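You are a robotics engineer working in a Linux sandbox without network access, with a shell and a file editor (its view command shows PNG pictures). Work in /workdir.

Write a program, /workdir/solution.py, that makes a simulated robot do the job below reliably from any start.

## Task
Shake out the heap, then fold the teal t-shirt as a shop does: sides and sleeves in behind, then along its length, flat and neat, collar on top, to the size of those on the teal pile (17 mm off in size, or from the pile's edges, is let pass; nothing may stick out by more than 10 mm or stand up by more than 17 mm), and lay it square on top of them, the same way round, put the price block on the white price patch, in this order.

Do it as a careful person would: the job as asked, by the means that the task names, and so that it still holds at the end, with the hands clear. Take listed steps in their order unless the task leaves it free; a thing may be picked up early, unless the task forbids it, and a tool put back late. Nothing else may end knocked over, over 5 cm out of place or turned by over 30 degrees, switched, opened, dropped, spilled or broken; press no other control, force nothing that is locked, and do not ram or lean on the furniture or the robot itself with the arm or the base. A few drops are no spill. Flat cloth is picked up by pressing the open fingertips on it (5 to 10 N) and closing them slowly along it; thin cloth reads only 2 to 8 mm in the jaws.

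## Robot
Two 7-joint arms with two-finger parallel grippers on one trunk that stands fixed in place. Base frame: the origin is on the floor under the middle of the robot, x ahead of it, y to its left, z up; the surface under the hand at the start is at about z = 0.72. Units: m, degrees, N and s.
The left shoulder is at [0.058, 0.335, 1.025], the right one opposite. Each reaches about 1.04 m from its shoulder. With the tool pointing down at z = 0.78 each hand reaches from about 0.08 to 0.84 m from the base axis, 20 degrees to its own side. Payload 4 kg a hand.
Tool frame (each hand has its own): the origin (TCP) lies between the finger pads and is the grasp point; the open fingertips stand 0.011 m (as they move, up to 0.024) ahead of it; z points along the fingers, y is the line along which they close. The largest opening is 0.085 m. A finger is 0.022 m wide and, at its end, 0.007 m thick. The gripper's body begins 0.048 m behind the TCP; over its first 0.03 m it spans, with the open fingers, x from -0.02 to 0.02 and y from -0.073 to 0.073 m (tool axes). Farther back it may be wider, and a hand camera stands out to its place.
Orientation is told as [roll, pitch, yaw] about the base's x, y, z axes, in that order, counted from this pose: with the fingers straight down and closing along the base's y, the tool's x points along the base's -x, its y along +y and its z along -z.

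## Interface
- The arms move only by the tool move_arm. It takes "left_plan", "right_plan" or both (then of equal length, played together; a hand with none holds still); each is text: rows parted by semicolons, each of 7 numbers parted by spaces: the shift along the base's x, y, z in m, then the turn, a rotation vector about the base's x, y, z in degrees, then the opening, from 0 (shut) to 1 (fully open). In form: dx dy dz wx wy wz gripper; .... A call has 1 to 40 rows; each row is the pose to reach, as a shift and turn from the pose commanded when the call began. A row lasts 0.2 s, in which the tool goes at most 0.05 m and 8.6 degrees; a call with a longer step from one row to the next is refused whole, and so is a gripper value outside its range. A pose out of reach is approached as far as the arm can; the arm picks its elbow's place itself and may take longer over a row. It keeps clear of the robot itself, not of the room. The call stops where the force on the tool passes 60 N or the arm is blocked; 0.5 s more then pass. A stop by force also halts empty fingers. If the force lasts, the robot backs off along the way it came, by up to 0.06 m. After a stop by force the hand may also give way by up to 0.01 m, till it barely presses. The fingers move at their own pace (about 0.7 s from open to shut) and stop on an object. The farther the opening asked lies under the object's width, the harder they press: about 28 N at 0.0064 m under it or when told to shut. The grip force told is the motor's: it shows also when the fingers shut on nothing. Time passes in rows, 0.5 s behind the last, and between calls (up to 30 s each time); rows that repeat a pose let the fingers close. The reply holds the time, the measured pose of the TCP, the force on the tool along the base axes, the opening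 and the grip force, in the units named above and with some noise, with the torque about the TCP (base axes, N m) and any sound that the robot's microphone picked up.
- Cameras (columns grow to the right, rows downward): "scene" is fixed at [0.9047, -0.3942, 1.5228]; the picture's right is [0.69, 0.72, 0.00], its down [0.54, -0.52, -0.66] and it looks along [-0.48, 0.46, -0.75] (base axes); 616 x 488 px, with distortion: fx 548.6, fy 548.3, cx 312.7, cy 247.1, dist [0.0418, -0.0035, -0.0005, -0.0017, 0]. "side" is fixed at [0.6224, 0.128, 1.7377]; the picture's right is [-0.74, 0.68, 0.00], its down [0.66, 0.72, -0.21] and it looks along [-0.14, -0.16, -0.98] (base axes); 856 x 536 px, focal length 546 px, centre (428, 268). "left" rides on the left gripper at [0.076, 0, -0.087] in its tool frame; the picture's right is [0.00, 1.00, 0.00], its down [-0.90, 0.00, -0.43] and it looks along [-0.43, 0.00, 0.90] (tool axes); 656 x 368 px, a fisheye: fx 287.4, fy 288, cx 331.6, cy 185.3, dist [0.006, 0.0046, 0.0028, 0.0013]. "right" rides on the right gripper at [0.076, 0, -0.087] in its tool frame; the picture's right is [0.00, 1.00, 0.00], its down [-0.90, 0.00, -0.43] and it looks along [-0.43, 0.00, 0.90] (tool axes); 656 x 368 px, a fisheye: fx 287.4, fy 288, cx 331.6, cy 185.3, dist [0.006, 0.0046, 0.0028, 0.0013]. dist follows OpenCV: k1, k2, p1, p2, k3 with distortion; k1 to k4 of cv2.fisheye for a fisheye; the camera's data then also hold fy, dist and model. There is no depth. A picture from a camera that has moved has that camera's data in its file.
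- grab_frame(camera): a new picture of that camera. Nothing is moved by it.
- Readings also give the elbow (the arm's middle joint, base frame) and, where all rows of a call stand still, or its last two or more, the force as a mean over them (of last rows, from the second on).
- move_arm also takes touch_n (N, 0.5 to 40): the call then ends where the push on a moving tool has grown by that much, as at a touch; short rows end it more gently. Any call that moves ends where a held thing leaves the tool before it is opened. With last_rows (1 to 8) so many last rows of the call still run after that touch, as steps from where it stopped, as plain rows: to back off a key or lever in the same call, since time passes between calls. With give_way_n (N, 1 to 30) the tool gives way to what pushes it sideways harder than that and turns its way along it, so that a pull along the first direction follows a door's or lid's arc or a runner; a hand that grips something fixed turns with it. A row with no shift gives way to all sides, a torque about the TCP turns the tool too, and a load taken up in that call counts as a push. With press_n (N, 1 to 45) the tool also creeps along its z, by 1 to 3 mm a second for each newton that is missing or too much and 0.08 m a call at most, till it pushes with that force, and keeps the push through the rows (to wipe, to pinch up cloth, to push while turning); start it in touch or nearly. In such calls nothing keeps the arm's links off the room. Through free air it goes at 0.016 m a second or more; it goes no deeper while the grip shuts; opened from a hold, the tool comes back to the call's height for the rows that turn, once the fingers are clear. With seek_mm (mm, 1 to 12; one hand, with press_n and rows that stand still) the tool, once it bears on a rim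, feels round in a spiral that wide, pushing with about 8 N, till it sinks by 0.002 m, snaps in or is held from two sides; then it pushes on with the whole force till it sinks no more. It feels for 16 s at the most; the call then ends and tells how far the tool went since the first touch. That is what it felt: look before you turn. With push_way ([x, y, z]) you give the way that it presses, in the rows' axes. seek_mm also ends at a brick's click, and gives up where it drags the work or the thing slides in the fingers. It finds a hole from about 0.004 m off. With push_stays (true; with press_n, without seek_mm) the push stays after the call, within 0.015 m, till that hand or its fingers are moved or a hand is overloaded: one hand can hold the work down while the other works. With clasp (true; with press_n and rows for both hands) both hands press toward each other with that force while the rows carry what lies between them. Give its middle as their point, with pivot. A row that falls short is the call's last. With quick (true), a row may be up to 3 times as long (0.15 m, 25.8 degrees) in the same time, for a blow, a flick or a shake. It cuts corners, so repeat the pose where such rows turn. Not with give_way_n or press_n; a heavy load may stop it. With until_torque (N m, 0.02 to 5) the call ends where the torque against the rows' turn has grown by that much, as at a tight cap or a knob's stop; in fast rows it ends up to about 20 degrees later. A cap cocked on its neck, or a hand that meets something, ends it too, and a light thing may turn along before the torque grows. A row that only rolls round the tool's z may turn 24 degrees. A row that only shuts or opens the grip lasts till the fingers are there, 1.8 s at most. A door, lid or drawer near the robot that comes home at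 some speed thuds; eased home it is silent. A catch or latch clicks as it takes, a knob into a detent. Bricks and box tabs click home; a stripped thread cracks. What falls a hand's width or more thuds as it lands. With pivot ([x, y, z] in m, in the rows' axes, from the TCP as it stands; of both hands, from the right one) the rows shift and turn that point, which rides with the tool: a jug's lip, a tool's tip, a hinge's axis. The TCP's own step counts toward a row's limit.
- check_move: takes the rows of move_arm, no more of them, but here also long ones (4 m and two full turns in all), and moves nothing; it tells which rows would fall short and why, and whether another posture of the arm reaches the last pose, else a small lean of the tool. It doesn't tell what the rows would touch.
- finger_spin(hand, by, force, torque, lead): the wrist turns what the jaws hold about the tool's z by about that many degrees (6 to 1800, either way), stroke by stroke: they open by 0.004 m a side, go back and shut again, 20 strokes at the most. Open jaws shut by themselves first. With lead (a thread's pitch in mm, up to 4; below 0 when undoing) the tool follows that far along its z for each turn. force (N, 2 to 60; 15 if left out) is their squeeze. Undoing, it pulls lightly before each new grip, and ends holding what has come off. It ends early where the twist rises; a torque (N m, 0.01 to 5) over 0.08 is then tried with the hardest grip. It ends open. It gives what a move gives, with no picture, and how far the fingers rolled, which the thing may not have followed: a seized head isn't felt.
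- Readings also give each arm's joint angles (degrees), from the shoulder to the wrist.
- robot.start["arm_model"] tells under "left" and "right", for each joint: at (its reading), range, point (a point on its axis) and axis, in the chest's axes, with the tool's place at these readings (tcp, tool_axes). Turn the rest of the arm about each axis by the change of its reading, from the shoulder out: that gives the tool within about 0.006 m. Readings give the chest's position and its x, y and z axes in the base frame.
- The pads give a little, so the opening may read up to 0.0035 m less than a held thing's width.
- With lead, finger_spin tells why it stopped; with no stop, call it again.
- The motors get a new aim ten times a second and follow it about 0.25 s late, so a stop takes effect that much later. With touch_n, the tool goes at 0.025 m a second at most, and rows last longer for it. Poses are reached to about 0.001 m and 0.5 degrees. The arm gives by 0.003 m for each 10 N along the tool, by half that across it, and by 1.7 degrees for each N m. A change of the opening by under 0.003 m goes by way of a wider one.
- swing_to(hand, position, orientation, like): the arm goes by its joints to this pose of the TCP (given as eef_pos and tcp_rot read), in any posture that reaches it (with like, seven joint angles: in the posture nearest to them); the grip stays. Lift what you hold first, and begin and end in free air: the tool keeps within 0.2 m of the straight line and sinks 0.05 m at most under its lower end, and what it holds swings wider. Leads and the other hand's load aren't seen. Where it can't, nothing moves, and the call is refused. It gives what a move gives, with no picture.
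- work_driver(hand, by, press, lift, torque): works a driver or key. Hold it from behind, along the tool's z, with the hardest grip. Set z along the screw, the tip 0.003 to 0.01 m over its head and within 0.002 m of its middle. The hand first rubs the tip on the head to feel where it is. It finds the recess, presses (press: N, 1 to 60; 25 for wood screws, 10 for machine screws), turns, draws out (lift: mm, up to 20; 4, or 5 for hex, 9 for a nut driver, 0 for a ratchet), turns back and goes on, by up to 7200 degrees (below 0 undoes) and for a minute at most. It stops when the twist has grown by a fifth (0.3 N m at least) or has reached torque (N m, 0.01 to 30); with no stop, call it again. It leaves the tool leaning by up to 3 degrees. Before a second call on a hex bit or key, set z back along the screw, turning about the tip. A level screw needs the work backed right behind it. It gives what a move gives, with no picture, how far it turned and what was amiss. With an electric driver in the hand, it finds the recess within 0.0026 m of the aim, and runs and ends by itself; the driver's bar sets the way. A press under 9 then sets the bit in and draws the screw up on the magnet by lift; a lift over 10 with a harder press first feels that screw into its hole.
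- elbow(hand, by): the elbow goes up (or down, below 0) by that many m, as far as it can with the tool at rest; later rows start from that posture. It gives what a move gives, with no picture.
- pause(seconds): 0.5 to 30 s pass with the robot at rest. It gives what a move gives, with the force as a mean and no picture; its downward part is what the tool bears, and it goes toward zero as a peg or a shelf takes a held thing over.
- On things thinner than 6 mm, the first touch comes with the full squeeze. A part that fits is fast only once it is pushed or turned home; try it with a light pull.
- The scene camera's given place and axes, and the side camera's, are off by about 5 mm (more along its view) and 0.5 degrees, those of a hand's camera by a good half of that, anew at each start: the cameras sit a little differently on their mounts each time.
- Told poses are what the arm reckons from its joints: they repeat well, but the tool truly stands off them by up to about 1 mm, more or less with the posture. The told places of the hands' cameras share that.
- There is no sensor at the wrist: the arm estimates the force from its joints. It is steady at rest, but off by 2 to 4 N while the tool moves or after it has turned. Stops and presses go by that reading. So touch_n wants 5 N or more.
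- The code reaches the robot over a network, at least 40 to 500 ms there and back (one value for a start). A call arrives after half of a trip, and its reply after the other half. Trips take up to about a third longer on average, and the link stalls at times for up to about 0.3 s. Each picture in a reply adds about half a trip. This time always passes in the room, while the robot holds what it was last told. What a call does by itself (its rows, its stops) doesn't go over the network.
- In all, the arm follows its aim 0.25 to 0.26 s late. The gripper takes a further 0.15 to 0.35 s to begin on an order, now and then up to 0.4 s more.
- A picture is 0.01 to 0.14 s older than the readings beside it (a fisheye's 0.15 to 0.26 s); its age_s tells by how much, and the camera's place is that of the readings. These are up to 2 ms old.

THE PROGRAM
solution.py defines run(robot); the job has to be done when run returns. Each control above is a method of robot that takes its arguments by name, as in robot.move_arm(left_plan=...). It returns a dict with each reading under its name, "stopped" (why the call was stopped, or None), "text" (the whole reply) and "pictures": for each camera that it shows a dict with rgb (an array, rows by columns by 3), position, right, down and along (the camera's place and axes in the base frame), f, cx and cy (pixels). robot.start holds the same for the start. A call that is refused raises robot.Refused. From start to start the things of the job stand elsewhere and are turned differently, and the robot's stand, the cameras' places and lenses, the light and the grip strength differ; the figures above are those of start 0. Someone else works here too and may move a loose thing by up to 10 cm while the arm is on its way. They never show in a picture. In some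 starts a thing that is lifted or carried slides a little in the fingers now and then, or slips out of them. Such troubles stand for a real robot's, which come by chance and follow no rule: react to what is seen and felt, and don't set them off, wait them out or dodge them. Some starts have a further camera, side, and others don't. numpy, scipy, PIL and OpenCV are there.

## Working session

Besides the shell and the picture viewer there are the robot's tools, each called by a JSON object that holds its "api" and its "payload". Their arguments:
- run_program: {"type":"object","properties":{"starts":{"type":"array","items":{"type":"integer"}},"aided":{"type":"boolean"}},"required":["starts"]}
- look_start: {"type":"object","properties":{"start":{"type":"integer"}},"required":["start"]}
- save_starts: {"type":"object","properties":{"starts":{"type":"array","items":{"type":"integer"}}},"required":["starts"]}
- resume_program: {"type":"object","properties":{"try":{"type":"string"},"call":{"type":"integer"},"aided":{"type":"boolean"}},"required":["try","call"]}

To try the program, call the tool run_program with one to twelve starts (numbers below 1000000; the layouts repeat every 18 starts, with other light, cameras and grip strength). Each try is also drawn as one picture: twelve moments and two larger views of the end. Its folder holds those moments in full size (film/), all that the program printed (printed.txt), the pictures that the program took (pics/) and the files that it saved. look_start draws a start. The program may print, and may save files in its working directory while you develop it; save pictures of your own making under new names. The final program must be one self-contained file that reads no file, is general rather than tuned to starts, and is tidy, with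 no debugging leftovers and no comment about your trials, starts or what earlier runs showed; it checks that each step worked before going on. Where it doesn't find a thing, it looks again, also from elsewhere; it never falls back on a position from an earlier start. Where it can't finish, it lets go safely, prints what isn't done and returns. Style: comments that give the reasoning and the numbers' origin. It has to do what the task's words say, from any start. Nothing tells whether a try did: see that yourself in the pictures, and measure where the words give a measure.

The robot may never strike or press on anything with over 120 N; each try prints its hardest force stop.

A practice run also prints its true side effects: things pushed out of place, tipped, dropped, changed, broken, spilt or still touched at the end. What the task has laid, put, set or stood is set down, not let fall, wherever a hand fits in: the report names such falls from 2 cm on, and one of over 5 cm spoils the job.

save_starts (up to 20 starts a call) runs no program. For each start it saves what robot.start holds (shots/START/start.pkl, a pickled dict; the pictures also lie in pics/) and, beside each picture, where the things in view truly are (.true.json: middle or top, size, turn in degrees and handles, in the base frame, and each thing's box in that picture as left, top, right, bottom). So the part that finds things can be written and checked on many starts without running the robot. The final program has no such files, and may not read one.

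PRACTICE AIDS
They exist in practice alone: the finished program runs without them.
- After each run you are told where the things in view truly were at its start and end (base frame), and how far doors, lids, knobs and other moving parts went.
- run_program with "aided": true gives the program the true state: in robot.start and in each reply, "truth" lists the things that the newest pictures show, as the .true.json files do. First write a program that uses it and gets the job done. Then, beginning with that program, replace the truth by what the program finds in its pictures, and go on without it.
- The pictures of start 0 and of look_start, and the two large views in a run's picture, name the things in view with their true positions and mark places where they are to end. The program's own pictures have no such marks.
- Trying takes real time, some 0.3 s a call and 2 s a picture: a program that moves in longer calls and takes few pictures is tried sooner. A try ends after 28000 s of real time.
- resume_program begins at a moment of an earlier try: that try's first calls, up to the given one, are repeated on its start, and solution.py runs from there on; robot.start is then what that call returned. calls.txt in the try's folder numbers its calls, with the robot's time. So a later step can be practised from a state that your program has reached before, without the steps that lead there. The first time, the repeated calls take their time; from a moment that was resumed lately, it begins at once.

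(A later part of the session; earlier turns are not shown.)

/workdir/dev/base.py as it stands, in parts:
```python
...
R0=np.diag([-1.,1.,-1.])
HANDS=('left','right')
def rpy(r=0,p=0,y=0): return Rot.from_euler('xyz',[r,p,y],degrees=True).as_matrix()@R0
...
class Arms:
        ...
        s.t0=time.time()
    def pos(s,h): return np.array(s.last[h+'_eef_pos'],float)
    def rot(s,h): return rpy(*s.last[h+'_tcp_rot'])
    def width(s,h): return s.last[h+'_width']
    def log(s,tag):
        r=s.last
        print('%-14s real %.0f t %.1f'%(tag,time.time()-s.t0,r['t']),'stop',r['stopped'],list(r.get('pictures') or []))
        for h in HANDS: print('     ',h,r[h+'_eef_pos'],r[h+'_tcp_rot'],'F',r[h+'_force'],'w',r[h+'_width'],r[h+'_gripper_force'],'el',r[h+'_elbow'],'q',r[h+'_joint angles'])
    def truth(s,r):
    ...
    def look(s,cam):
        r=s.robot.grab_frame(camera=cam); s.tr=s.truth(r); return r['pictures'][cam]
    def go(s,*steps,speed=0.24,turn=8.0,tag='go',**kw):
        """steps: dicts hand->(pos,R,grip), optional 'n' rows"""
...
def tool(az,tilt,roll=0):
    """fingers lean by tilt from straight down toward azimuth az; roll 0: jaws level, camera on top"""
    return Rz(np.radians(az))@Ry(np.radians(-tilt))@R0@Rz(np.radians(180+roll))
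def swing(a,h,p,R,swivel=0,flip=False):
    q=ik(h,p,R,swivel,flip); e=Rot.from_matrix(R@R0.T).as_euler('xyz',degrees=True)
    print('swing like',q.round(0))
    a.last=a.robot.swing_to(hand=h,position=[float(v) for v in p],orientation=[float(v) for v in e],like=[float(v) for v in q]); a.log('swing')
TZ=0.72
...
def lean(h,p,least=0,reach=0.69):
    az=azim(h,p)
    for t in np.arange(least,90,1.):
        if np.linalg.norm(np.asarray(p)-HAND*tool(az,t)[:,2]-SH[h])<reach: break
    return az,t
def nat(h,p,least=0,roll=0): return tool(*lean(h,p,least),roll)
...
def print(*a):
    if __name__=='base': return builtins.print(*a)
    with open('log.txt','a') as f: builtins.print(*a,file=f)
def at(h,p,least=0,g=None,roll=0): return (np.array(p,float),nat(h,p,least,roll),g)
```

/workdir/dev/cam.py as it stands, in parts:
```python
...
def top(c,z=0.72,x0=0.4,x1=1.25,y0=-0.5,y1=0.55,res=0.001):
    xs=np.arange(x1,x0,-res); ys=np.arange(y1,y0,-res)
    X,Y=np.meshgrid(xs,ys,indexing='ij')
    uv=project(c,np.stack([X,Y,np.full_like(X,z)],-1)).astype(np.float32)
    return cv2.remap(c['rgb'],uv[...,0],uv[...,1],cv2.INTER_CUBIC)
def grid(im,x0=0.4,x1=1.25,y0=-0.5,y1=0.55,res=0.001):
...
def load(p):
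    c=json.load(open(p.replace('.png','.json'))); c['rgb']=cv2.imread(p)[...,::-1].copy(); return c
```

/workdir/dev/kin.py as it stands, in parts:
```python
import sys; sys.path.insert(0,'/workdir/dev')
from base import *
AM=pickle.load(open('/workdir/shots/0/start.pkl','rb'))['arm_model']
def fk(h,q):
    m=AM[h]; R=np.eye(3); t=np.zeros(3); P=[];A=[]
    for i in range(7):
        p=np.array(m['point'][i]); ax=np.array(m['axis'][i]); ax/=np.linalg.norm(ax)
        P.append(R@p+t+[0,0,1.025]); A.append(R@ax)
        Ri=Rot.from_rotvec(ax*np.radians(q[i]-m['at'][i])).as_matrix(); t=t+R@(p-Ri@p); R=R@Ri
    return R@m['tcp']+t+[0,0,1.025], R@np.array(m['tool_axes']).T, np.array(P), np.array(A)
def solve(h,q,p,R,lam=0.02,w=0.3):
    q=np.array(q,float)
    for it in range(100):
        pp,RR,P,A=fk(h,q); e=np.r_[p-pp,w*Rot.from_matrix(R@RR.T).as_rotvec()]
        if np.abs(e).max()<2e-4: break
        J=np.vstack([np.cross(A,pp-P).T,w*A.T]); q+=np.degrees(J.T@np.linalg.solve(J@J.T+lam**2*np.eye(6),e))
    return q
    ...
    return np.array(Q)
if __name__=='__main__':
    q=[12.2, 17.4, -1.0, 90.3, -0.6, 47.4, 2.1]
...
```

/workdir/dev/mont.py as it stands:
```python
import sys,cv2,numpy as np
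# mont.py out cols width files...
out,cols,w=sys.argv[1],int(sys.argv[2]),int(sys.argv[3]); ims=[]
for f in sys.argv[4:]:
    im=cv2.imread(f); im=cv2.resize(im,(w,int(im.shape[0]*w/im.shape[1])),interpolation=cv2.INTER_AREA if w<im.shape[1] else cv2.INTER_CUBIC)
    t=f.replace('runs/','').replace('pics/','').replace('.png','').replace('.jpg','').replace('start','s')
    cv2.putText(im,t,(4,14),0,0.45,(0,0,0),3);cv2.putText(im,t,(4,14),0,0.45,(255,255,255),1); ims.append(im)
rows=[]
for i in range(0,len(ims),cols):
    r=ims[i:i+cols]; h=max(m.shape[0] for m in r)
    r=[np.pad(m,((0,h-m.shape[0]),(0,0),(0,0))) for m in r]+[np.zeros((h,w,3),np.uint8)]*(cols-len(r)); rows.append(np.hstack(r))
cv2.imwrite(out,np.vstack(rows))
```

```bash
cd /workdir; grep -A1 ^go runs/006*/log.txt | cut -c10-130 | grep -v "^$"; stat -c '%y %n' runs/006*/log.txt | cut -c12-19,36-
sed -i 's/np.arange(least,90,1.)/np.arange(least,max(least,90)+0.5,1.)/' dev/base.py
cat > dev/mock.py <<'E'
import sys; sys.path.insert(0,'/workdir/dev')
from kin import *
import json,runpy,os
def spheres(h,q,w=0.5):
    p,R,P,A=fk(h,q); S=[]
    for a,b,r in ((P[1],P[3],0.05),(P[3],P[5],0.047),(P[5],p-0.11*R[:,2],0.044)):
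        for t in np.linspace(0,1,12): S.append([*(a*(1-t)+b*t),r])
    for l,r in (([0.076,0,-0.1],0.028),([0.06,0.03,-0.17],0.02),([0.06,-0.03,-0.17],0.02),([0,0.04+0.013*w,-0.065],0.022),([0,-0.04-0.013*w,-0.065],0.022),([0,0.005+0.042*w,0.005],0.013),([0,-0.005-0.042*w,0.005],0.013),([0,0.015+0.04*w,-0.025],0.016),([0,-0.015-0.04*w,-0.025],0.016)):
        S.append([*(p+R@l),r])
    return np.array(S)
def gap(A,B): return (np.linalg.norm(A[:,None,:3]-B[None,:,:3],axis=2)-A[:,None,3]-B[None,:,3]).min()
class Mock:
    class Refused(Exception): pass
    def __init__(s,n=3,verbose=False):
        s.start=pickle.load(open(f'/workdir/shots/{n}/start.pkl','rb')); s.start['truth']=json.load(open(f'/workdir/shots/{n}/pics/000_side.true.json'))['things']
        s.q={h:np.array(s.start[h+'_joint angles']) for h in HANDS}; s.g={h:1 for h in HANDS}; s.t=0; s.n=0; s.verbose=verbose
    def reply(s):
        s.n+=1; r=dict(s.start); r['t']=s.t
        for h in HANDS:
            p,R,P,A=fk(h,s.q[h]); r[h+'_eef_pos']=p.round(4).tolist(); r[h+'_tcp_rot']=Rot.from_matrix(R@R0.T).as_euler('xyz',degrees=True).round(1).tolist()
            r[h+'_joint angles']=s.q[h].round(1).tolist(); r[h+'_width']=max(0.003,s.g[h]*0.085); r[h+'_elbow']=P[3].round(3).tolist()
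        return r
    def grab_frame(s,camera): return s.reply()
    def pause(s,seconds): s.t+=seconds; return s.reply()
    def elbow(s,hand,by): return s.reply()
    def swing_to(s,hand,position,orientation,like):
        s.q[hand]=solve(hand,like,np.array(position),rpy(*orientation)); s.t+=5; return s.reply()
    def move_arm(s,left_plan=None,right_plan=None,**kw):
        rows={h:np.array([[float(v) for v in r.split()] for r in t.split(';')]) for h,t in zip(HANDS,(left_plan,right_plan)) if t}
        N=len(next(iter(rows.values()))); assert all(len(r)==N for r in rows.values()) and N<=40
        z={h:fk(h,s.q[h])[:2] for h in HANDS}; w={}; k=3 if kw.get('quick') else 1
        def note(key,v,lim):
            if v<lim: w[key]=round(float(min(w.get(key,9e9),v)),3)
        for i in range(N):
            for h,r in rows.items():
                pr=r[i-1] if i else np.zeros(7)
                assert np.linalg.norm(r[i,:3]-pr[:3])<=0.05*k and np.degrees((Rot.from_rotvec(r[i,3:6],degrees=True)*Rot.from_rotvec(pr[3:6],degrees=True).inv()).magnitude())<=8.6*k,'long step'
                p=z[h][0]+r[i,:3]; q=solve(h,s.q[h],p,Rot.from_rotvec(r[i,3:6],degrees=True).as_matrix()@z[h][1]); s.g[h]=r[i,6]
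                note(h+' jump',-np.abs(q-s.q[h]).max(),-20*k); s.q[h]=q
                note(h+' short',-np.linalg.norm(fk(h,q)[0]-p),-0.002); lim=np.array(AM[h]['range']); m=np.minimum(q-lim[:,0],lim[:,1]-q)
                note(h+' joint%d'%(m.argmin()+1),m.min(),5)
            L,Rr=(spheres(h,s.q[h],s.g[h]) for h in HANDS)
            note('arms',gap(L,Rr),0.04); note('wall',(0.505-L[:,1]-L[:,3]).min(),0.03)
            note('post',(np.hypot(np.maximum(0,0.72-Rr[:,0]),np.maximum(0,Rr[:,1]+0.39))-Rr[:,3]).min(),0.03)
        s.t+=0.2*N+0.5
        if w or s.verbose: builtins.print('call',s.n+1,'rows',N,w,{h:s.q[h].round().astype(int).tolist() for h in rows})
        return s.reply()
if __name__=='__main__':
    import warnings; warnings.simplefilter('ignore')
    os.makedirs('/tmp/mock',exist_ok=True); os.chdir('/tmp/mock'); open('log.txt','w'); m=Mock(int(sys.argv[1]) if len(sys.argv)>1 else 3)
    g=runpy.run_path('/workdir/solution.py'); g.get('main',g['run'])(m); builtins.print('mock ok, t',m.t,'calls',m.n)
E
cat >> dev/base.py <<'E'
def run(robot):
    import traceback,warnings; warnings.simplefilter('ignore')
    try: main(robot)
    except Exception as e: print(traceback.format_exc()); builtins.print('ERR',repr(e)[:200])
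E
sed -n '/^def run/,$p' solution.py | sed 's/def run/def main/' > dev/e1.py; cat dev/base.py dev/e1.py > solution.py; python3 dev/mock.py
```

```text
start0/log.txt:go             real 62 t 23.2 stop None []
start0/log.txt-      left [0.7834, 0.0585, 0.7476] [0.0, 17.7, 159.7] F [-1.5, 1.5, -1.6] w 0.0021 28.2 el [0.432, 0.2009
start1/log.txt:go             real 127 t 27.4 stop None []
start1/log.txt-      left [0.7355, 0.2297, 0.7484] [0.2, 0.3, 171.5] F [4.0, -0.3, 5.0] w 0.0044 5.3 el [0.448, 0.2781, 1
start11/log.txt:go             real 112 t 27.6 stop None []
start11/log.txt-      left [0.7481, 0.044, 0.7504] [0.0, 12.2, 157.5] F [2.7, 0.2, 4.4] w 0.006 8.9 el [0.4259, 0.19, 1.1
start13/log.txt:go             real 57 t 23.1 stop None []
start13/log.txt-      left [0.6949, 0.2173, 0.7475] [0.1, 0.1, 170.2] F [0.4, -1.8, 2.3] w 0.0032 31.2 el [0.4292, 0.2698
start2/log.txt:go             real 125 t 28.6 stop None []
start2/log.txt-      left [0.7345, 0.2298, 0.7483] [0.3, 0.1, 171.2] F [1.0, 0.4, 5.2] w 0.0055 2.9 el [0.448, 0.2782, 1.
start3/log.txt:go             real 63 t 23.4 stop None []
start3/log.txt-      left [0.7837, 0.0572, 0.7477] [-0.2, 18.2, 159.2] F [1.8, 3.3, 5.1] w 0.002 20.9 el [0.4311, 0.2011,
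start6/log.txt:go             real 134 t 28.7 stop None []
start6/log.txt-      left [0.7479, 0.0444, 0.7504] [-0.3, 12.4, 157.8] F [3.7, 4.2, 4.5] w 0.006 8.6 el [0.4249, 0.1887, 
start8/log.txt:go             real 115 t 28.0 stop None []
start8/log.txt-      left [0.748, 0.0443, 0.7495] [-0.4, 12.1, 157.7] F [3.0, 2.3, 4.0] w 0.0061 4.3 el [0.4248, 0.1871, 
22:50:22 runs/006_start0/log.txt
22:51:24 runs/006_start1/log.txt
22:50:36 runs/006_start11/log.txt
22:49:45 runs/006_start13/log.txt
22:50:51 runs/006_start2/log.txt
22:49:52 runs/006_start3/log.txt
22:51:01 runs/006_start6/log.txt
22:50:42 runs/006_start8/log.txt
mock ok, t 33.199999999999996 calls 18
```

{"api": "run_program", "payload": {"starts": [3,13,2,11,0,6], "aided": true}}

```text
start 3: the program ran to its end; ended at 56 s after 18 calls; force stops 0; side effects: none; picture: runs/007_start3/film.png
truly, at the start (base frame, m): teal t-shirt middle [0.745, 0.146, 0.752], its own corners (two of the hem, then the upper outer ends) [[0.666, 0.142, 0.721], [0.738, 0.151, 0.721], [0.794, 0.048, 0.721], [0.69, 0.223, 0.721]], the middle of its top edge [0.829, 0.124, 0.725], 20% lying open; price block middle [0.546, 0.348, 0.735], turned -123.0 degrees; white price patch top [0.595, -0.251, 0.729], turned -90.0 degrees
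truly, at the end (base frame, m): teal t-shirt middle [0.73, 0.116, 0.729], its own corners (two of the hem, then the upper outer ends) [[0.898, -0.06, 0.724], [0.943, 0.247, 0.729], [0.637, 0.323, 0.731], [0.616, -0.069, 0.721]], the middle of its top edge [0.715, 0.135, 0.722], 69% lying open; price block middle [0.546, 0.348, 0.735], turned -123.0 degrees; white price patch top [0.595, -0.251, 0.729], turned -90.0 degrees

start 13: the program ran to its end; ended at 66 s after 18 calls; force stops 0; side effects: none; picture: runs/007_start13/film.png
truly, at the start (base frame, m): teal t-shirt middle [0.739, 0.127, 0.752], its own corners (two of the hem, then the upper outer ends) [[0.818, 0.132, 0.721], [0.746, 0.123, 0.721], [0.69, 0.226, 0.721], [0.794, 0.051, 0.721]], the middle of its top edge [0.655, 0.15, 0.725], 20% lying open; price block middle [0.543, 0.35, 0.735], turned -68.0 degrees; white price patch top [0.581, -0.253, 0.729], turned -88.0 degrees; market board middle [0.716, -0.249, 0.724], turned -88.0 degrees; folded teal t-shirt middle [0.764, -0.25, 0.76], turned -87.0 degrees
truly, at the end (base frame, m): teal t-shirt middle [0.671, 0.096, 0.736], its own corners (two of the hem, then the upper outer ends) [[0.604, -0.077, 0.729], [0.652, 0.034, 0.738], [0.629, 0.333, 0.73], [0.637, -0.064, 0.733]], the middle of its top edge [0.622, 0.124, 0.722], 33% lying open; price block middle [0.543, 0.35, 0.735], turned -68.0 degrees; white price patch top [0.581, -0.253, 0.729], turned -88.0 degrees

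start 2: the program ran to its end; ended at 57 s after 18 calls; force stops 0; side effects: none; picture: runs/007_start2/film.png
truly, at the start (base frame, m): teal t-shirt middle [0.742, 0.123, 0.755], its own corners (two of the hem, then the upper outer ends) [[0.735, 0.08, 0.721], [0.715, 0.13, 0.722], [0.733, 0.239, 0.721], [0.8, 0.084, 0.721]], the middle of its top edge [0.743, 0.153, 0.777], 18% lying open; price block middle [0.573, 0.375, 0.735], turned -108.0 degrees; white price patch top [0.582, -0.236, 0.729], turned -85.0 degrees
truly, at the end (base frame, m): teal t-shirt middle [0.683, 0.103, 0.734], its own corners (two of the hem, then the upper outer ends) [[0.673, -0.071, 0.722], [0.83, 0.094, 0.722], [0.627, 0.337, 0.733], [0.65, -0.067, 0.737]], the middle of its top edge [0.621, 0.133, 0.722], 39% lying open; price block middle [0.573, 0.375, 0.735], turned -108.0 degrees; white price patch top [0.582, -0.236, 0.729], turned -85.0 degrees; folded teal t-shirt middle [0.765, -0.224, 0.76], turned -84.0 degrees

start 11: the program ran to its end; ended at 54 s after 18 calls; force stops 0; side effects: none; picture: runs/007_start11/film.png
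truly, at the start (base frame, m): teal t-shirt middle [0.742, 0.15, 0.755], its own corners (two of the hem, then the upper outer ends) [[0.749, 0.193, 0.721], [0.769, 0.143, 0.722], [0.752, 0.034, 0.721], [0.684, 0.189, 0.721]], the middle of its top edge [0.741, 0.12, 0.777], 18% lying open; price block middle [0.58, 0.37, 0.735], turned -100.0 degrees; white price patch top [0.59, -0.242, 0.729], turned -88.0 degrees; market board middle [0.725, -0.238, 0.724], turned -88.0 degrees
truly, at the end (base frame, m): teal t-shirt middle [0.648, 0.091, 0.737], its own corners (two of the hem, then the upper outer ends) [[0.664, -0.113, 0.722], [0.675, 0.029, 0.721], [0.631, 0.321, 0.746], [0.646, -0.057, 0.721]], the middle of its top edge [0.72, 0.159, 0.722], 31% lying open; price block middle [0.58, 0.37, 0.735], turned -100.0 degrees; white price patch top [0.59, -0.242, 0.729], turned -88.0 degrees

start 0: the program ran to its end; ended at 51 s after 18 calls; force stops 0; side effects: none; picture: runs/007_start0/film.png
truly, at the start (base frame, m): teal t-shirt middle [0.745, 0.146, 0.752], its own corners (two of the hem, then the upper outer ends) [[0.666, 0.141, 0.721], [0.738, 0.151, 0.721], [0.794, 0.048, 0.721], [0.69, 0.223, 0.721]], the middle of its top edge [0.829, 0.124, 0.725], 20% lying open; price block middle [0.563, 0.337, 0.735], turned -105.0 degrees; white price patch top [0.568, -0.25, 0.729], turned -90.0 degrees; market board middle [0.703, -0.251, 0.724], turned -90.0 degrees; folded teal t-shirt middle [0.751, -0.254, 0.76], turned -89.0 degrees; folded teal t-shirt middle [0.749, -0.251, 0.739], turned -92.0 degrees
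truly, at the end (base frame, m): teal t-shirt middle [0.732, 0.132, 0.73], its own corners (two of the hem, then the upper outer ends) [[0.923, -0.034, 0.722], [0.941, 0.284, 0.727], [0.643, 0.332, 0.723], [0.61, -0.048, 0.73]], the middle of its top edge [0.607, 0.127, 0.722], 76% lying open; price block middle [0.563, 0.337, 0.735], turned -105.0 degrees; white price patch top [0.568, -0.25, 0.729], turned -90.0 degrees

start 6: the program ran to its end; ended at 50 s after 18 calls; force stops 0; side effects: none; picture: runs/007_start6/film.png
truly, at the start (base frame, m): teal t-shirt middle [0.742, 0.15, 0.755], its own corners (two of the hem, then the upper outer ends) [[0.749, 0.193, 0.721], [0.769, 0.143, 0.722], [0.752, 0.034, 0.721], [0.684, 0.189, 0.721]], the middle of its top edge [0.741, 0.12, 0.777], 18% lying open; price block middle [0.571, 0.395, 0.735], turned -76.0 degrees; white price patch top [0.586, -0.215, 0.729], turned -97.0 degrees
truly, at the end (base frame, m): teal t-shirt middle [0.714, 0.123, 0.729], its own corners (two of the hem, then the upper outer ends) [[0.855, -0.067, 0.722], [0.944, 0.23, 0.722], [0.645, 0.334, 0.741], [0.603, -0.043, 0.729]], the middle of its top edge [0.611, 0.16, 0.722], 72% lying open; price block middle [0.571, 0.395, 0.735], turned -76.0 degrees; white price patch top [0.586, -0.215, 0.729], turned -97.0 degrees; folded teal t-shirt middle [0.767, -0.239, 0.76], turned -95.0 degrees
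```

```bash
cd /workdir; grep ^end runs/007*/log.txt; F=""; for s in 3 13 2 11 0 6; do P=($(ls runs/007_start$s/pics/*.png | grep -v 000_)); F="$F ${P[1]} ${P[4]} ${P[6]}"; done; python3 dev/mont.py pics/m.png 6 330 $F
```

```text
runs/007_start0/log.txt:end            real 296 t 50.5 stop None []
runs/007_start11/log.txt:end            real 363 t 53.5 stop None []
runs/007_start13/log.txt:end            real 402 t 64.3 stop None []
runs/007_start2/log.txt:end            real 370 t 55.0 stop None []
runs/007_start3/log.txt:end            real 338 t 55.0 stop None []
runs/007_start6/log.txt:end            real 316 t 49.3 stop None []
```

View /workdir/pics/m.png

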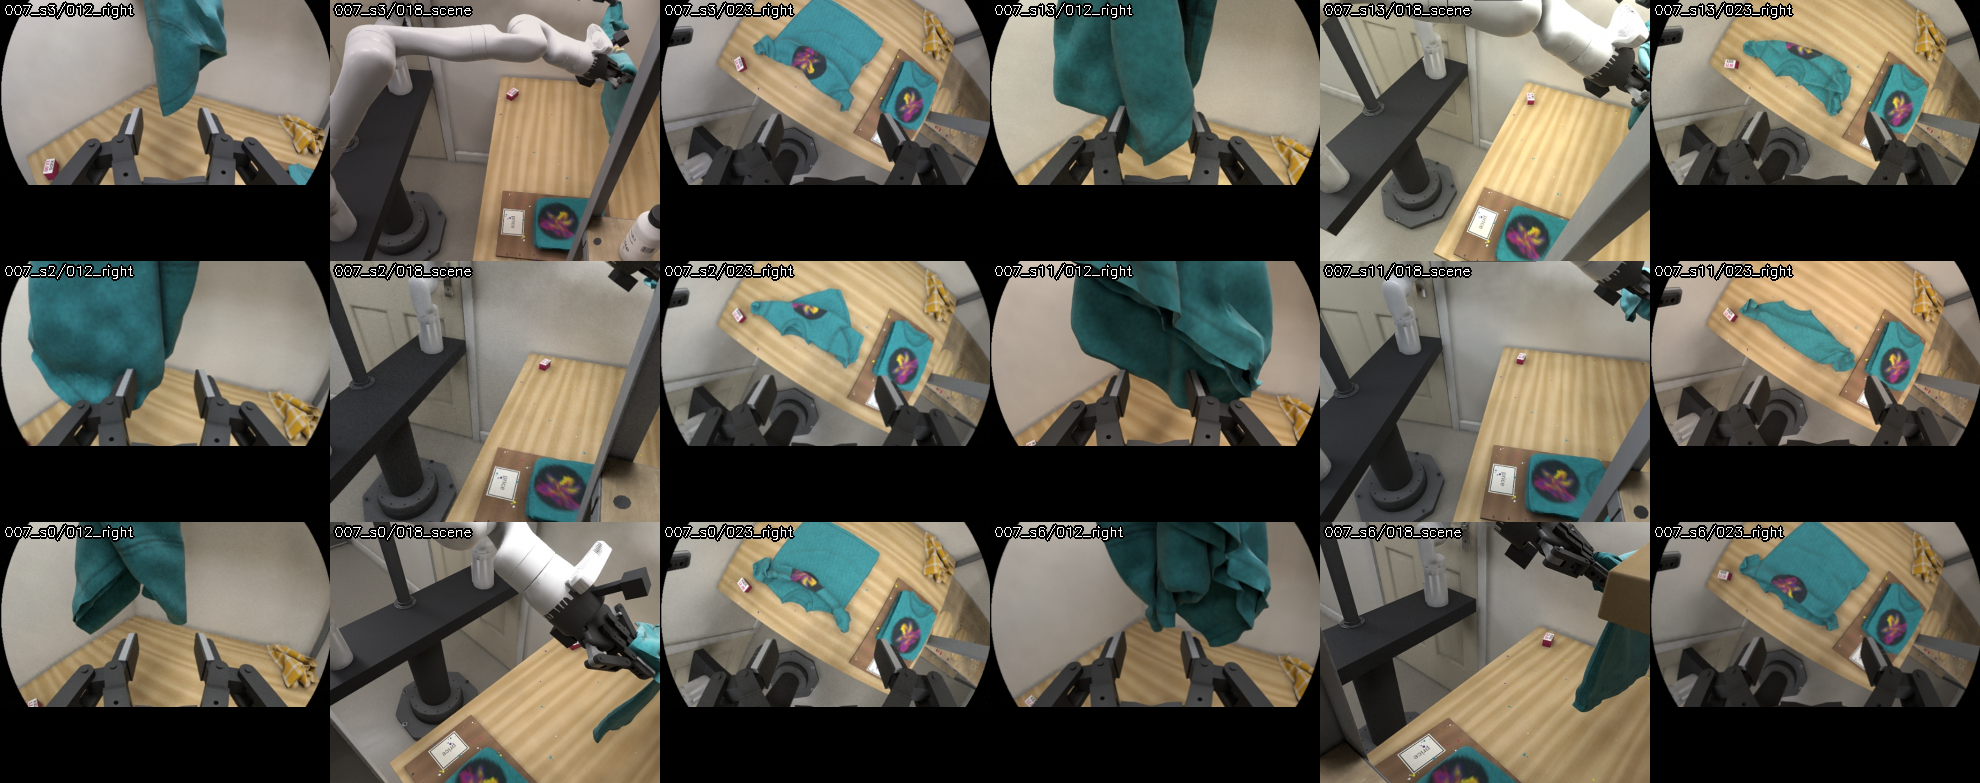

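```bash
cd /workdir; python3 -c "
import sys,glob; sys.path.insert(0,'dev')
from cam import *
o=[]
k=dict(x0=0.48,x1=1.05,y0=-0.15,y1=0.45,res=0.001)
for s in (0,3,6):
    o.append(grid(top(load(sorted(glob.glob(f'runs/007_start{s}/pics/*left.png'))[-1]),z=0.725,**k),**k))
cv2.imwrite('pics/top.png',np.hstack(o)[...,::-1])
"; grep -E "^go|^ +(left|right)" runs/007_start0/log.txt | cut -c1-170 | tail -15
```

```text
      right [0.7208, 0.0358, 0.9686] [-147.2, 89.4, 61.7] F [-1.2, -1.6, -0.5] w 0.0512 0.1 el [0.3749, -0.1849, 1.2631] q [25.6, 55.6, -4.9, 106.0, 0.6, -72.0, 3.5]
go             real 172 t 38.6 stop None []
      left [0.7502, 0.1196, 1.419] [0.6, 65.0, 163.6] F [-0.4, 2.8, -3.7] w 0.0023 28.2 el [0.214, 0.295, 1.415] q [14.8, 22.1, -3.9, 42.5, 2.4, 50.5, -1.1]
      right [0.7978, 0.0765, 0.9695] [58.2, 89.7, -93.0] F [-1.4, -2.1, 1.1] w 0.0036 9.1 el [0.389, -0.174, 1.2349] q [26.2, 60.1, -4.4, 87.5, 0.4, -57.4, 3.8]
go             real 205 t 41.4 stop None []
      left [0.85, 0.3306, 1.2005] [-0.6, 60.1, 179.3] F [-2.4, 2.4, -3.5] w 0.0023 27.0 el [0.2689, 0.336, 1.39] q [-0.3, 29.8, -0.1, 66.6, -0.5, 23.5, 1.0]
      right [0.8503, -0.0604, 1.1999] [-0.5, 60.0, -161.4] F [-0.8, -1.7, 0.0] w 0.0036 8.9 el [0.2998, -0.25, 1.3613] q [19.7, 36.8, 2.4, 54.4, -4.1, 28.8, 2.7]
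go             real 257 t 45.5 stop None []
      left [0.6194, 0.3298, 0.7547] [0.1, 29.8, -180.0] F [0.0, 2.6, -3.0] w 0.0023 27.9 el [0.3599, 0.3381, 1.3189] q [-0.6, 45.6, -0.4, 114.9, -0.3, -10.3, 0.7]
      right [0.6201, -0.0602, 0.755] [0.1, 29.9, -154.3] F [-0.3, -1.5, -0.3] w 0.0036 9.6 el [0.3492, -0.1969, 1.2998] q [25.7, 49.1, 0.0, 102.6, -3.0, -1.7, 3.0]
go             real 290 t 50.5 stop None []
      left [0.6011, 0.2509, 1.0993] [0.2, 25.2, 171.8] F [-2.4, 1.6, -3.8] w 0.0848 0.1 el [0.1648, 0.322, 1.4319] q [7.0, 14.5, -1.4, 85.1, 0.2, 55.1, -0.1]
      right [0.6006, 0.0007, 1.0991] [-0.1, 25.3, -148.7] F [0.0, -1.1, -0.3] w 0.0853 0.0 el [0.222, -0.235, 1.4008] q [32.0, 26.5, 1.2, 67.5, -0.8, 60.7, 0.6]
      left [0.6011, 0.2509, 1.0993] [0.2, 25.2, 171.8] F [-2.4, 1.6, -3.8] w 0.0848 0.1 el [0.1648, 0.322, 1.4319] q [7.0, 14.5, -1.4, 85.1, 0.2, 55.1, -0.1]
      right [0.6006, 0.0007, 1.0991] [-0.1, 25.3, -148.7] F [0.0, -1.1, -0.3] w 0.0853 0.0 el [0.222, -0.235, 1.4008] q [32.0, 26.5, 1.2, 67.5, -0.8, 60.7, 0.6]
```

View /workdir/pics/top.png

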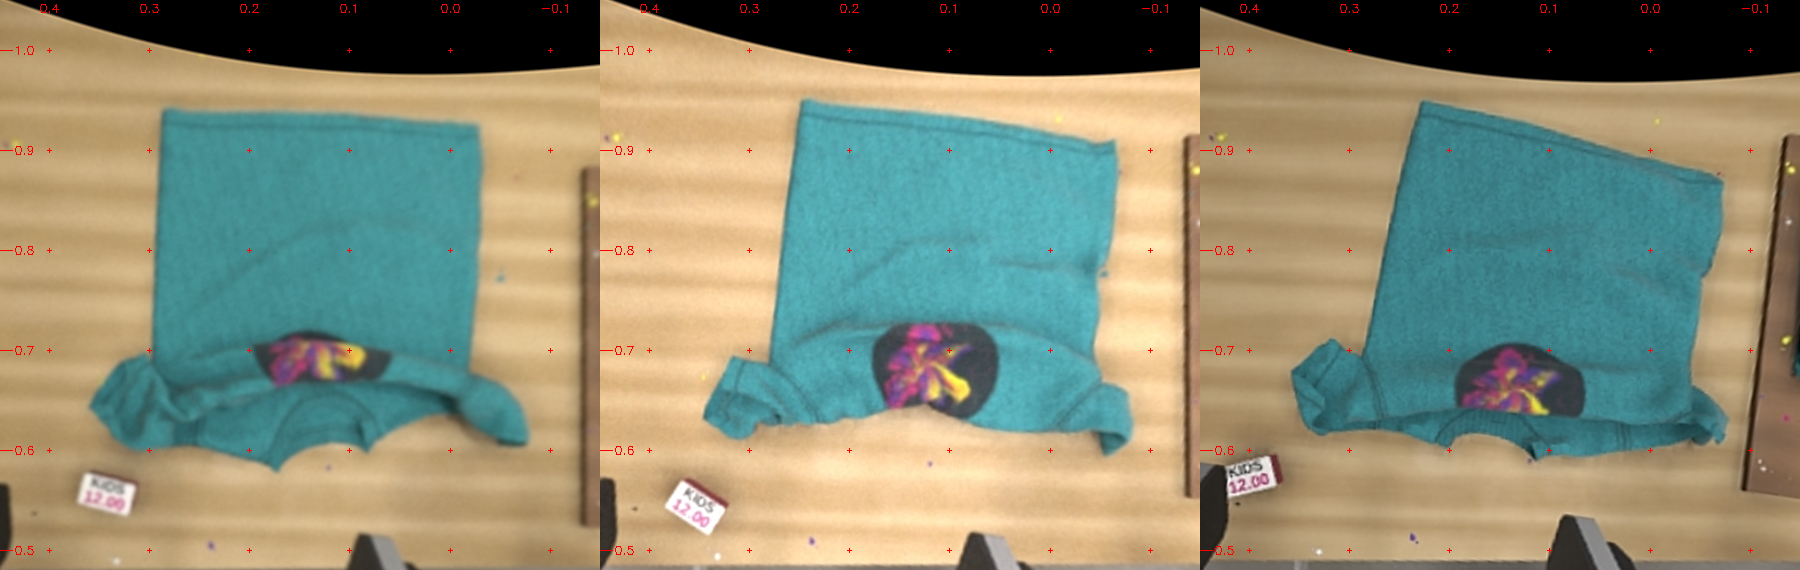

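```bash
cd /workdir; cat >> dev/base.py <<'E'
def ahead(g): return 0.024-(0.057-np.sqrt(0.057**2-(g*0.0425-0.006)**2))
def tcp(xy,z,R,g):
    """TCP place at which the fingertips' lowest edge is at (xy,z)"""
    s=np.clip(R[2,0]/0.15,-1,1)
    return np.array([xy[0],xy[1],z])-ahead(g)*R[:,2]+0.011*s*R[:,0]*[1,1,0]+[0,0,0.011*abs(R[2,0])]
def pinch(a,tg,op=0.45,z=TZ+0.0005,hover=0.08):
    S=lambda dz,g:{h:(tcp(xy,z+dz,R,g),R,g) for h,(xy,R) in tg.items()}
    a.go(S(hover,op),S(0.015,op),{**S(0,op),'n':2},S(0,op*0.66),S(0,op*0.33),S(0,0),S(0.002,0),tag='pinch')
def inset(c,u,v,a,b):
    c=np.array(c[:2]); u=np.array(u[:2])-c; u/=np.linalg.norm(u); n=np.array([-u[1],u[0]]); n*=np.sign(n@(np.array(v[:2])-c)); return c+a*u+b*n
def overview(a):
    a.go({'left':at('left',[0.6,0.2,1.1],25,1),'right':at('right',[0.58,-0.05,1.1],25,1)}); return a.look('left')
E
cat > dev/e2.py <<'E'
def main(robot):
    a=Arms(robot); a.look('left'); C=a.tr['own_corners']; c=a.tr['centre']
    i,j=(0,1) if C[0][1]>C[1][1] else (1,0)
    L=inset(C[i],C[j],c,0.014,0.014); Rr=inset(C[j],C[i],c,0.014,0.014)
    pinch(a,{'left':(L,nat('left',[*L,0.74])),'right':(Rr,nat('right',[*Rr,0.74]))})
    a.look('left')
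    def both(x,z,t,g=None,w=0.143): return {'left':at('left',[x,0.13+w,z],t,g),'right':at('right',[x,0.13-w,z],t,g)}
    a.go(both(0.88,0.9,40),both(0.86,1.22,50),both(0.93,1.2,50),{'n':5})
    a.look('side')
    a.go(both(0.9,1.14,50),both(0.58,0.79,30),{**both(0.54,0.755,25),'speed':0.1})
    a.go(both(0.535,0.755,25,0.4),both(0.5,0.78,25),both(0.5,0.85,25))
    overview(a); a.look('right'); a.log('end')
E
cat dev/base.py dev/e2.py > solution.py
```

```text
(no output)
```

{"api": "resume_program", "payload": {"try": "runs/007_start0", "call": 18, "aided": true}}

```text
start 0: the program ran to its end; ended at 74 s after 10 calls; force stops 0; side effects: none; picture: runs/008_start0/film.png
truly, at the start (base frame, m): teal t-shirt middle [0.745, 0.146, 0.752], its own corners (two of the hem, then the upper outer ends) [[0.666, 0.141, 0.721], [0.738, 0.151, 0.721], [0.794, 0.048, 0.721], [0.69, 0.223, 0.721]], the middle of its top edge [0.829, 0.124, 0.725], 20% lying open; price block middle [0.563, 0.337, 0.735], turned -105.0 degrees; white price patch top [0.568, -0.25, 0.729], turned -90.0 degrees; market board middle [0.703, -0.251, 0.724], turned -90.0 degrees; folded teal t-shirt middle [0.751, -0.254, 0.76], turned -89.0 degrees; folded teal t-shirt middle [0.749, -0.251, 0.739], turned -92.0 degrees
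truly, at the end (base frame, m): teal t-shirt middle [0.703, 0.125, 0.726], its own corners (two of the hem, then the upper outer ends) [[0.529, -0.01, 0.741], [0.522, 0.271, 0.751], [0.806, 0.334, 0.724], [0.821, -0.061, 0.737]], the middle of its top edge [0.899, 0.121, 0.722], 87% lying open; price block middle [0.563, 0.337, 0.735], turned -105.0 degrees; white price patch top [0.568, -0.25, 0.729], turned -90.0 degrees; folded teal t-shirt middle [0.751, -0.254, 0.76], turned -89.0 degrees; market board middle [0.703, -0.251, 0.724], turned -90.0 degrees; folded teal t-shirt middle [0.749, -0.251, 0.739], turned -92.0 degrees
```

```bash
cd /workdir; cat > dev/tv.py <<'E'
import sys,glob; sys.path.insert(0,'/workdir/dev')
from cam import *
# tv.py cols files...   (prefix r: raw)
o=[]; k=dict(x0=0.46,x1=1.02,y0=-0.15,y1=0.45,res=0.00125); cols=int(sys.argv[1])
for f in sys.argv[2:]:
    if f.startswith('r:'):
        im=cv2.imread(f[2:])[...,::-1]; h,w=im.shape[:2]; s=max(448/h,480/w)*0.85; im=cv2.resize(im,None,fx=s,fy=s,interpolation=cv2.INTER_CUBIC); x=(im.shape[1]-480)//2; im=im[:448,max(x,0):max(x,0)+480]; im=np.pad(im,((0,448-im.shape[0]),(0,480-im.shape[1]),(0,0))).copy()
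    elif f.startswith('p:'):
        kk=dict(x0=0.6,x1=0.936,y0=-0.42,y1=-0.06,res=0.00075); im=grid(top(load(f[2:]),z=0.78,**kk),**kk)[:448,:480].copy()
    else: im=grid(top(load(f),z=0.725,**k),**k)[:448,:480].copy()
    cv2.putText(im,f.replace('runs/','').replace('pics/','').replace('.png',''),(60,440),0,0.45,(255,255,255)); o.append(im)
o+=[o[0]*0]*(-len(o)%cols)
cv2.imwrite('/workdir/pics/m.png',np.vstack([np.hstack(o[i:i+cols]) for i in range(0,len(o),cols)])[...,::-1])
E
R=$(ls -dt runs/*|head -1); echo $R; sed 's/el \[.*//; s/.*own_corners/   own/' $R/log.txt | cut -c1-170; P=($(ls $R/pics/*.png|tail -5)); python3 dev/tv.py 3 r:${P[1]} r:${P[2]} ${P[3]}
```

```text
runs/008_start0
   own': [[0.923, -0.034, 0.722], [0.941, 0.284, 0.727], [0.643, 0.332, 0.723], [0.61, -0.048, 0.73]], 'lies_open': 0.76, 'neck': [0.607, 0.127, 0.722]}
pinch          real 43 t 61.2 stop None []
      left [0.9212, 0.2709, 0.7471] [0.0, 35.8, 176.2] F [-2.0, 0.1, -3.0] w 0.0036 4.2 
      right [0.9008, -0.022, 0.7468] [0.0, 44.5, -160.0] F [-1.4, 0.7, 1.6] w 0.0036 7.3 
   own': [[0.915, -0.018, 0.721], [0.938, 0.27, 0.734], [0.65, 0.332, 0.723], [0.61, -0.048, 0.73]], 'lies_open': 0.75, 'neck': [0.607, 0.127, 0.722]}
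go             real 76 t 65.7 stop None []
      left [0.9301, 0.2727, 1.201] [-0.1, 60.1, 175.9] F [-1.7, 1.6, -2.4] w 0.0032 3.7 
      right [0.9304, -0.0132, 1.1996] [1.1, 72.3, -159.1] F [-2.3, -1.8, 0.4] w 0.0036 6.8 
   own': [[0.954, -0.006, 1.184], [0.951, 0.272, 1.195], [0.923, 0.313, 0.868], [0.934, -0.042, 0.854]], 'lies_open': 0.19, 'neck': [0.918, 0.128, 0.777]}
go             real 116 t 69.7 stop None []
      left [0.539, 0.2721, 0.7546] [-0.4, 25.1, 173.2] F [-0.3, 1.6, -3.5] w 0.0032 3.5 
      right [0.5402, -0.0128, 0.7559] [-0.2, 25.0, -146.6] F [-1.1, -0.8, 0.8] w 0.0036 7.2 
go             real 130 t 71.1 stop None []
      left [0.5002, 0.2741, 0.8502] [0.1, 24.9, 172.6] F [-1.4, 3.7, -4.0] w 0.0344 0.0 
      right [0.4989, -0.0138, 0.8495] [-0.3, 24.9, -144.4] F [-0.5, -1.0, 0.2] w 0.0344 0.1 
go             real 138 t 73.0 stop None []
      left [0.6004, 0.2003, 1.1013] [0.1, 25.1, 166.4] F [-1.6, 3.5, -4.5] w 0.0853 0.0 
      right [0.5806, -0.0504, 1.1004] [0.0, 25.1, -151.8] F [-1.5, -1.6, 0.1] w 0.0853 0.0 
   own': [[0.529, -0.01, 0.741], [0.522, 0.271, 0.751], [0.806, 0.334, 0.724], [0.821, -0.061, 0.737]], 'lies_open': 0.87, 'neck': [0.899, 0.121, 0.722]}
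   own': [[0.529, -0.01, 0.741], [0.522, 0.271, 0.751], [0.806, 0.334, 0.724], [0.821, -0.061, 0.737]], 'lies_open': 0.87, 'neck': [0.899, 0.121, 0.722]}
end            real 142 t 73.0 stop None []
      left [0.6004, 0.2003, 1.1013] [0.1, 25.1, 166.4] F [-1.6, 3.5, -4.5] w 0.0853 0.0 
      right [0.5806, -0.0504, 1.1004] [0.0, 25.1, -151.8] F [-1.5, -1.6, 0.1] w 0.0853 0.0 
```

View /workdir/pics/m.png

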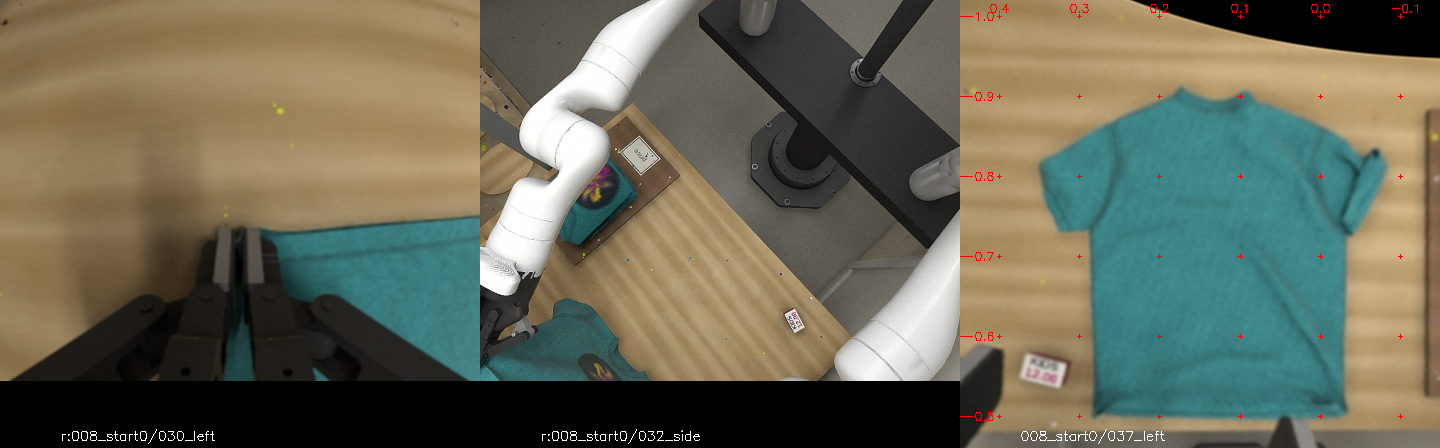

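```bash
cd /workdir; python3 -c "
import sys,glob; sys.path.insert(0,'dev')
from cam import *
o=[]
k=dict(x0=0.47,x1=0.95,y0=-0.12,y1=0.39,res=0.0006)
for f in sorted(glob.glob(f'runs/008_start0/pics/*.png'))[-2:]:
    o.append(grid(top(load(f),z=0.725,**k),**k))
cv2.imwrite('pics/top.png',np.hstack(o)[...,::-1])
"; cat runs/008_start0/calls.txt | tail -12
```

```text
17 50.9 s grab_frame
18 51.2 s grab_frame
19 51.4 s grab_frame
20 61.2 s move_arm
21 61.4 s grab_frame
22 65.7 s move_arm
23 65.9 s grab_frame
24 69.7 s move_arm
25 71.1 s move_arm
26 73.0 s move_arm
27 73.2 s grab_frame
28 73.4 s grab_frame
```

View /workdir/pics/top.png

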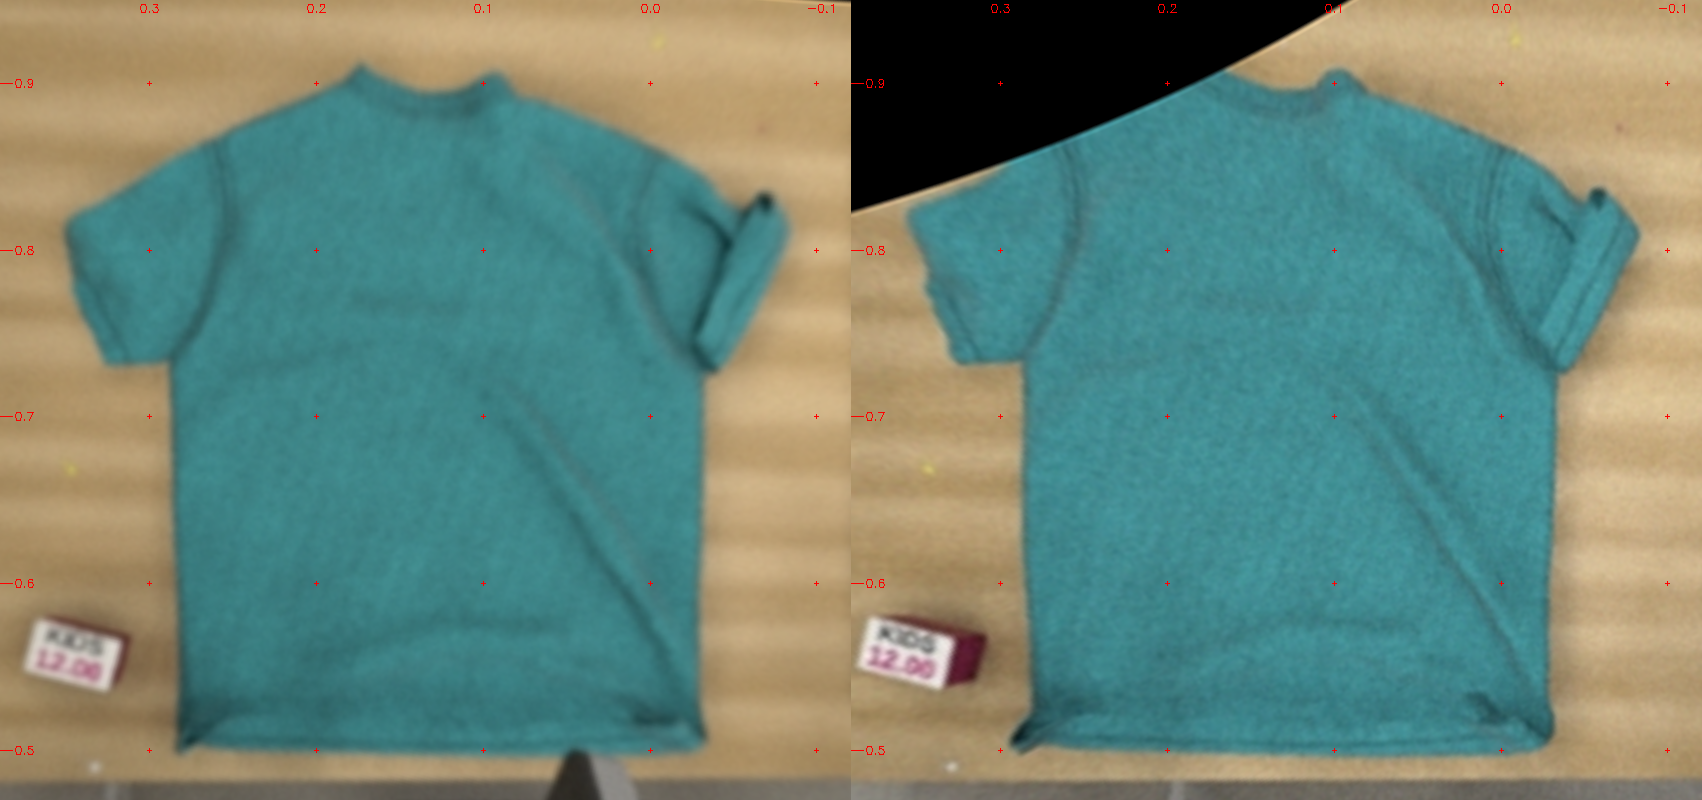

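```bash
cd /workdir; cat >> dev/base.py <<'E'
def fold(a,tg,hz=0.6,zend=0.012,wipe=0.03,op=0.45,n=8):
    """tg: hand->(from xy,to xy,R,R_end)"""
    pinch(a,{h:(v[0],v[2]) for h,v in tg.items()},op=op)
    steps=[]
    for i in range(1,n+1):
        t=np.pi*i/n; st={}
        for h,(p,q,R,R1) in tg.items():
            p=np.array(p);q=np.array(q); u=(1-np.cos(t))/2; Rm=Slerp([0,1],Rot.from_matrix([R,R1]))(i/n).as_matrix()
            st[h]=(tcp(p+(q-p)*u,TZ+0.003+(zend-0.003)*u+hz*np.linalg.norm(q-p)/2*np.sin(t),Rm,0),Rm,0)
        steps.append(st)
    U=lambda v:(np.array(v[1])-v[0])/np.linalg.norm(np.array(v[1])-v[0])
    S=lambda d,z,g:{h:(tcp(v[1]+d*U(v),TZ+z,v[3],g),v[3],g) for h,v in tg.items()}
    a.go(*steps,tag='fold')
    a.go(S(0.004,zend,0.25),{**S(0.008,zend,0.25),'n':2},{**S(0.01+wipe,zend,0.25),'n':3},S(0.02+wipe,zend+0.03,0.25),S(0.02+wipe,0.1,0.25),tag='let')
E
cat > dev/e3.py <<'E'
def main(robot):
    a=Arms(robot)
    if robot.start['t']<1:
        swing(a,'left',*at('left',[0.6,0.2,1.1],25)[:2]); swing(a,'right',*at('right',[0.58,-0.05,1.1],25)[:2])
    yc=0.127
    def m(p,w): return (p,(p[0],2*(yc+w)-p[1]))
    a.go({'left':([0.8,0.3,0.9],tool(0,20),0.45),'right':([0.52,0.05,0.9],tool(20,20),0.45)})
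    fold(a,{'left':(*m((0.812,0.325),0.095),tool(0,20),tool(0,20)),'right':(*m((0.53,0.272),0.088),tool(20,25),tool(20,25))})
    a.go({'left':([0.65,0.25,0.95],tool(0,20),1),'right':([0.55,-0.05,0.95],tool(20,20),1)})
    overview(a)
    a.go({'right':([0.8,-0.08,0.9],tool(10,25),0.45),'left':([0.52,0.12,0.9],tool(-15,10),0.45)})
    fold(a,{'right':(*m((0.812,-0.066),-0.095),tool(5,25),tool(5,32)),'left':(*m((0.53,-0.018),-0.088),tool(-10,5),tool(-10,5))})
    a.go({'left':([0.55,0.25,0.95],tool(-10,20),1),'right':([0.7,-0.05,0.95],tool(20,20),1)})
    overview(a); a.look('right'); a.log('end')
E
cat dev/base.py dev/e3.py > solution.py; python3 dev/mock.py
```

```text
call 6 rows 9 {'arms': 0.027} {'left': [24, 67, 11, 32, -3, 62, -21], 'right': [54, 43, 10, 88, 11, 27, -37]}
call 11 rows 12 {'arms': 0.029} {'left': [40, 54, 4, 81, -1, 41, -27], 'right': [25, 69, 7, 49, 2, 38, -19]}
call 12 rows 8 {'arms': -0.02, 'right joint4': 0.152} {'left': [28, 47, 2, 95, 0, 34, -17], 'right': [37, 89, 15, 2, 3, 62, -37]}
call 13 rows 9 {'right joint4': -1.579, 'arms': -0.031, 'right short': -0.044, 'right jump': -25.285} {'left': [23, 36, 1, 96, 0, 43, -12], 'right': [51, 85, 97, 23, -81, 67, -25]}
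call 14 rows 6 {'arms': 0.009} {'left': [9, 19, 0, 107, -1, 34, 2], 'right': [54, 67, 92, 64, -81, 85, 32]}
mock ok, t 34.800000000000004 calls 17
```

```bash
cd /workdir; python3 - <<'E'
s=open('dev/e3.py').read()
s=s.replace("""    a.go({'right':([0.8,-0.08,0.9],tool(10,25),0.45),'left':([0.52,0.12,0.9],tool(-15,10),0.45)})
    fold(a,{'right':(*m((0.812,-0.066),-0.095),tool(5,25),tool(5,32)),'left':(*m((0.53,-0.018),-0.088),tool(-10,5),tool(-10,5))})
    a.go({'left':([0.55,0.25,0.95],tool(-10,20),1),'right':([0.7,-0.05,0.95],tool(20,20),1)})
""","""    a.go({'left':([0.8,0.0,0.9],tool(-15,35),0.45),'right':([0.52,-0.05,0.9],tool(15,25),0.45)})
    fold(a,{'left':(*m((0.812,-0.066),-0.095),tool(-15,33),tool(-5,30)),'right':(*m((0.53,-0.018),-0.088),tool(20,20),tool(20,20))})
    a.go({'left':([0.65,0.25,0.95],tool(0,20),1),'right':([0.55,-0.05,0.95],tool(20,20),1)})
""")
open('dev/e3.py','w').write(s)
E
cat dev/base.py dev/e3.py > solution.py; python3 dev/mock.py
cat > dev/lg.sh <<'E'
R=$(ls -dt runs/*|head -1); echo $R; sed 's/el \[.*//; s/.*top_z/   top_z/; s/\] \[[-0-9., ]*\] F/] F/' $R/log.txt | tr -d '\n' | sed 's/\([a-z]* * real\|   top_z\)/\n\1/g' | sed 's/  */ /g; s/stop None \[\]//' | cut -c1-200; echo
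E
```

```text
call 6 rows 9 {'arms': 0.027} {'left': [24, 67, 11, 32, -3, 62, -21], 'right': [54, 43, 10, 88, 11, 27, -37]}
call 11 rows 11 {'arms': 0.038} {'left': [34, 73, 10, 44, 1, 32, -20], 'right': [39, 47, 5, 103, 13, 11, -29]}
mock ok, t 34.400000000000006 calls 17
```

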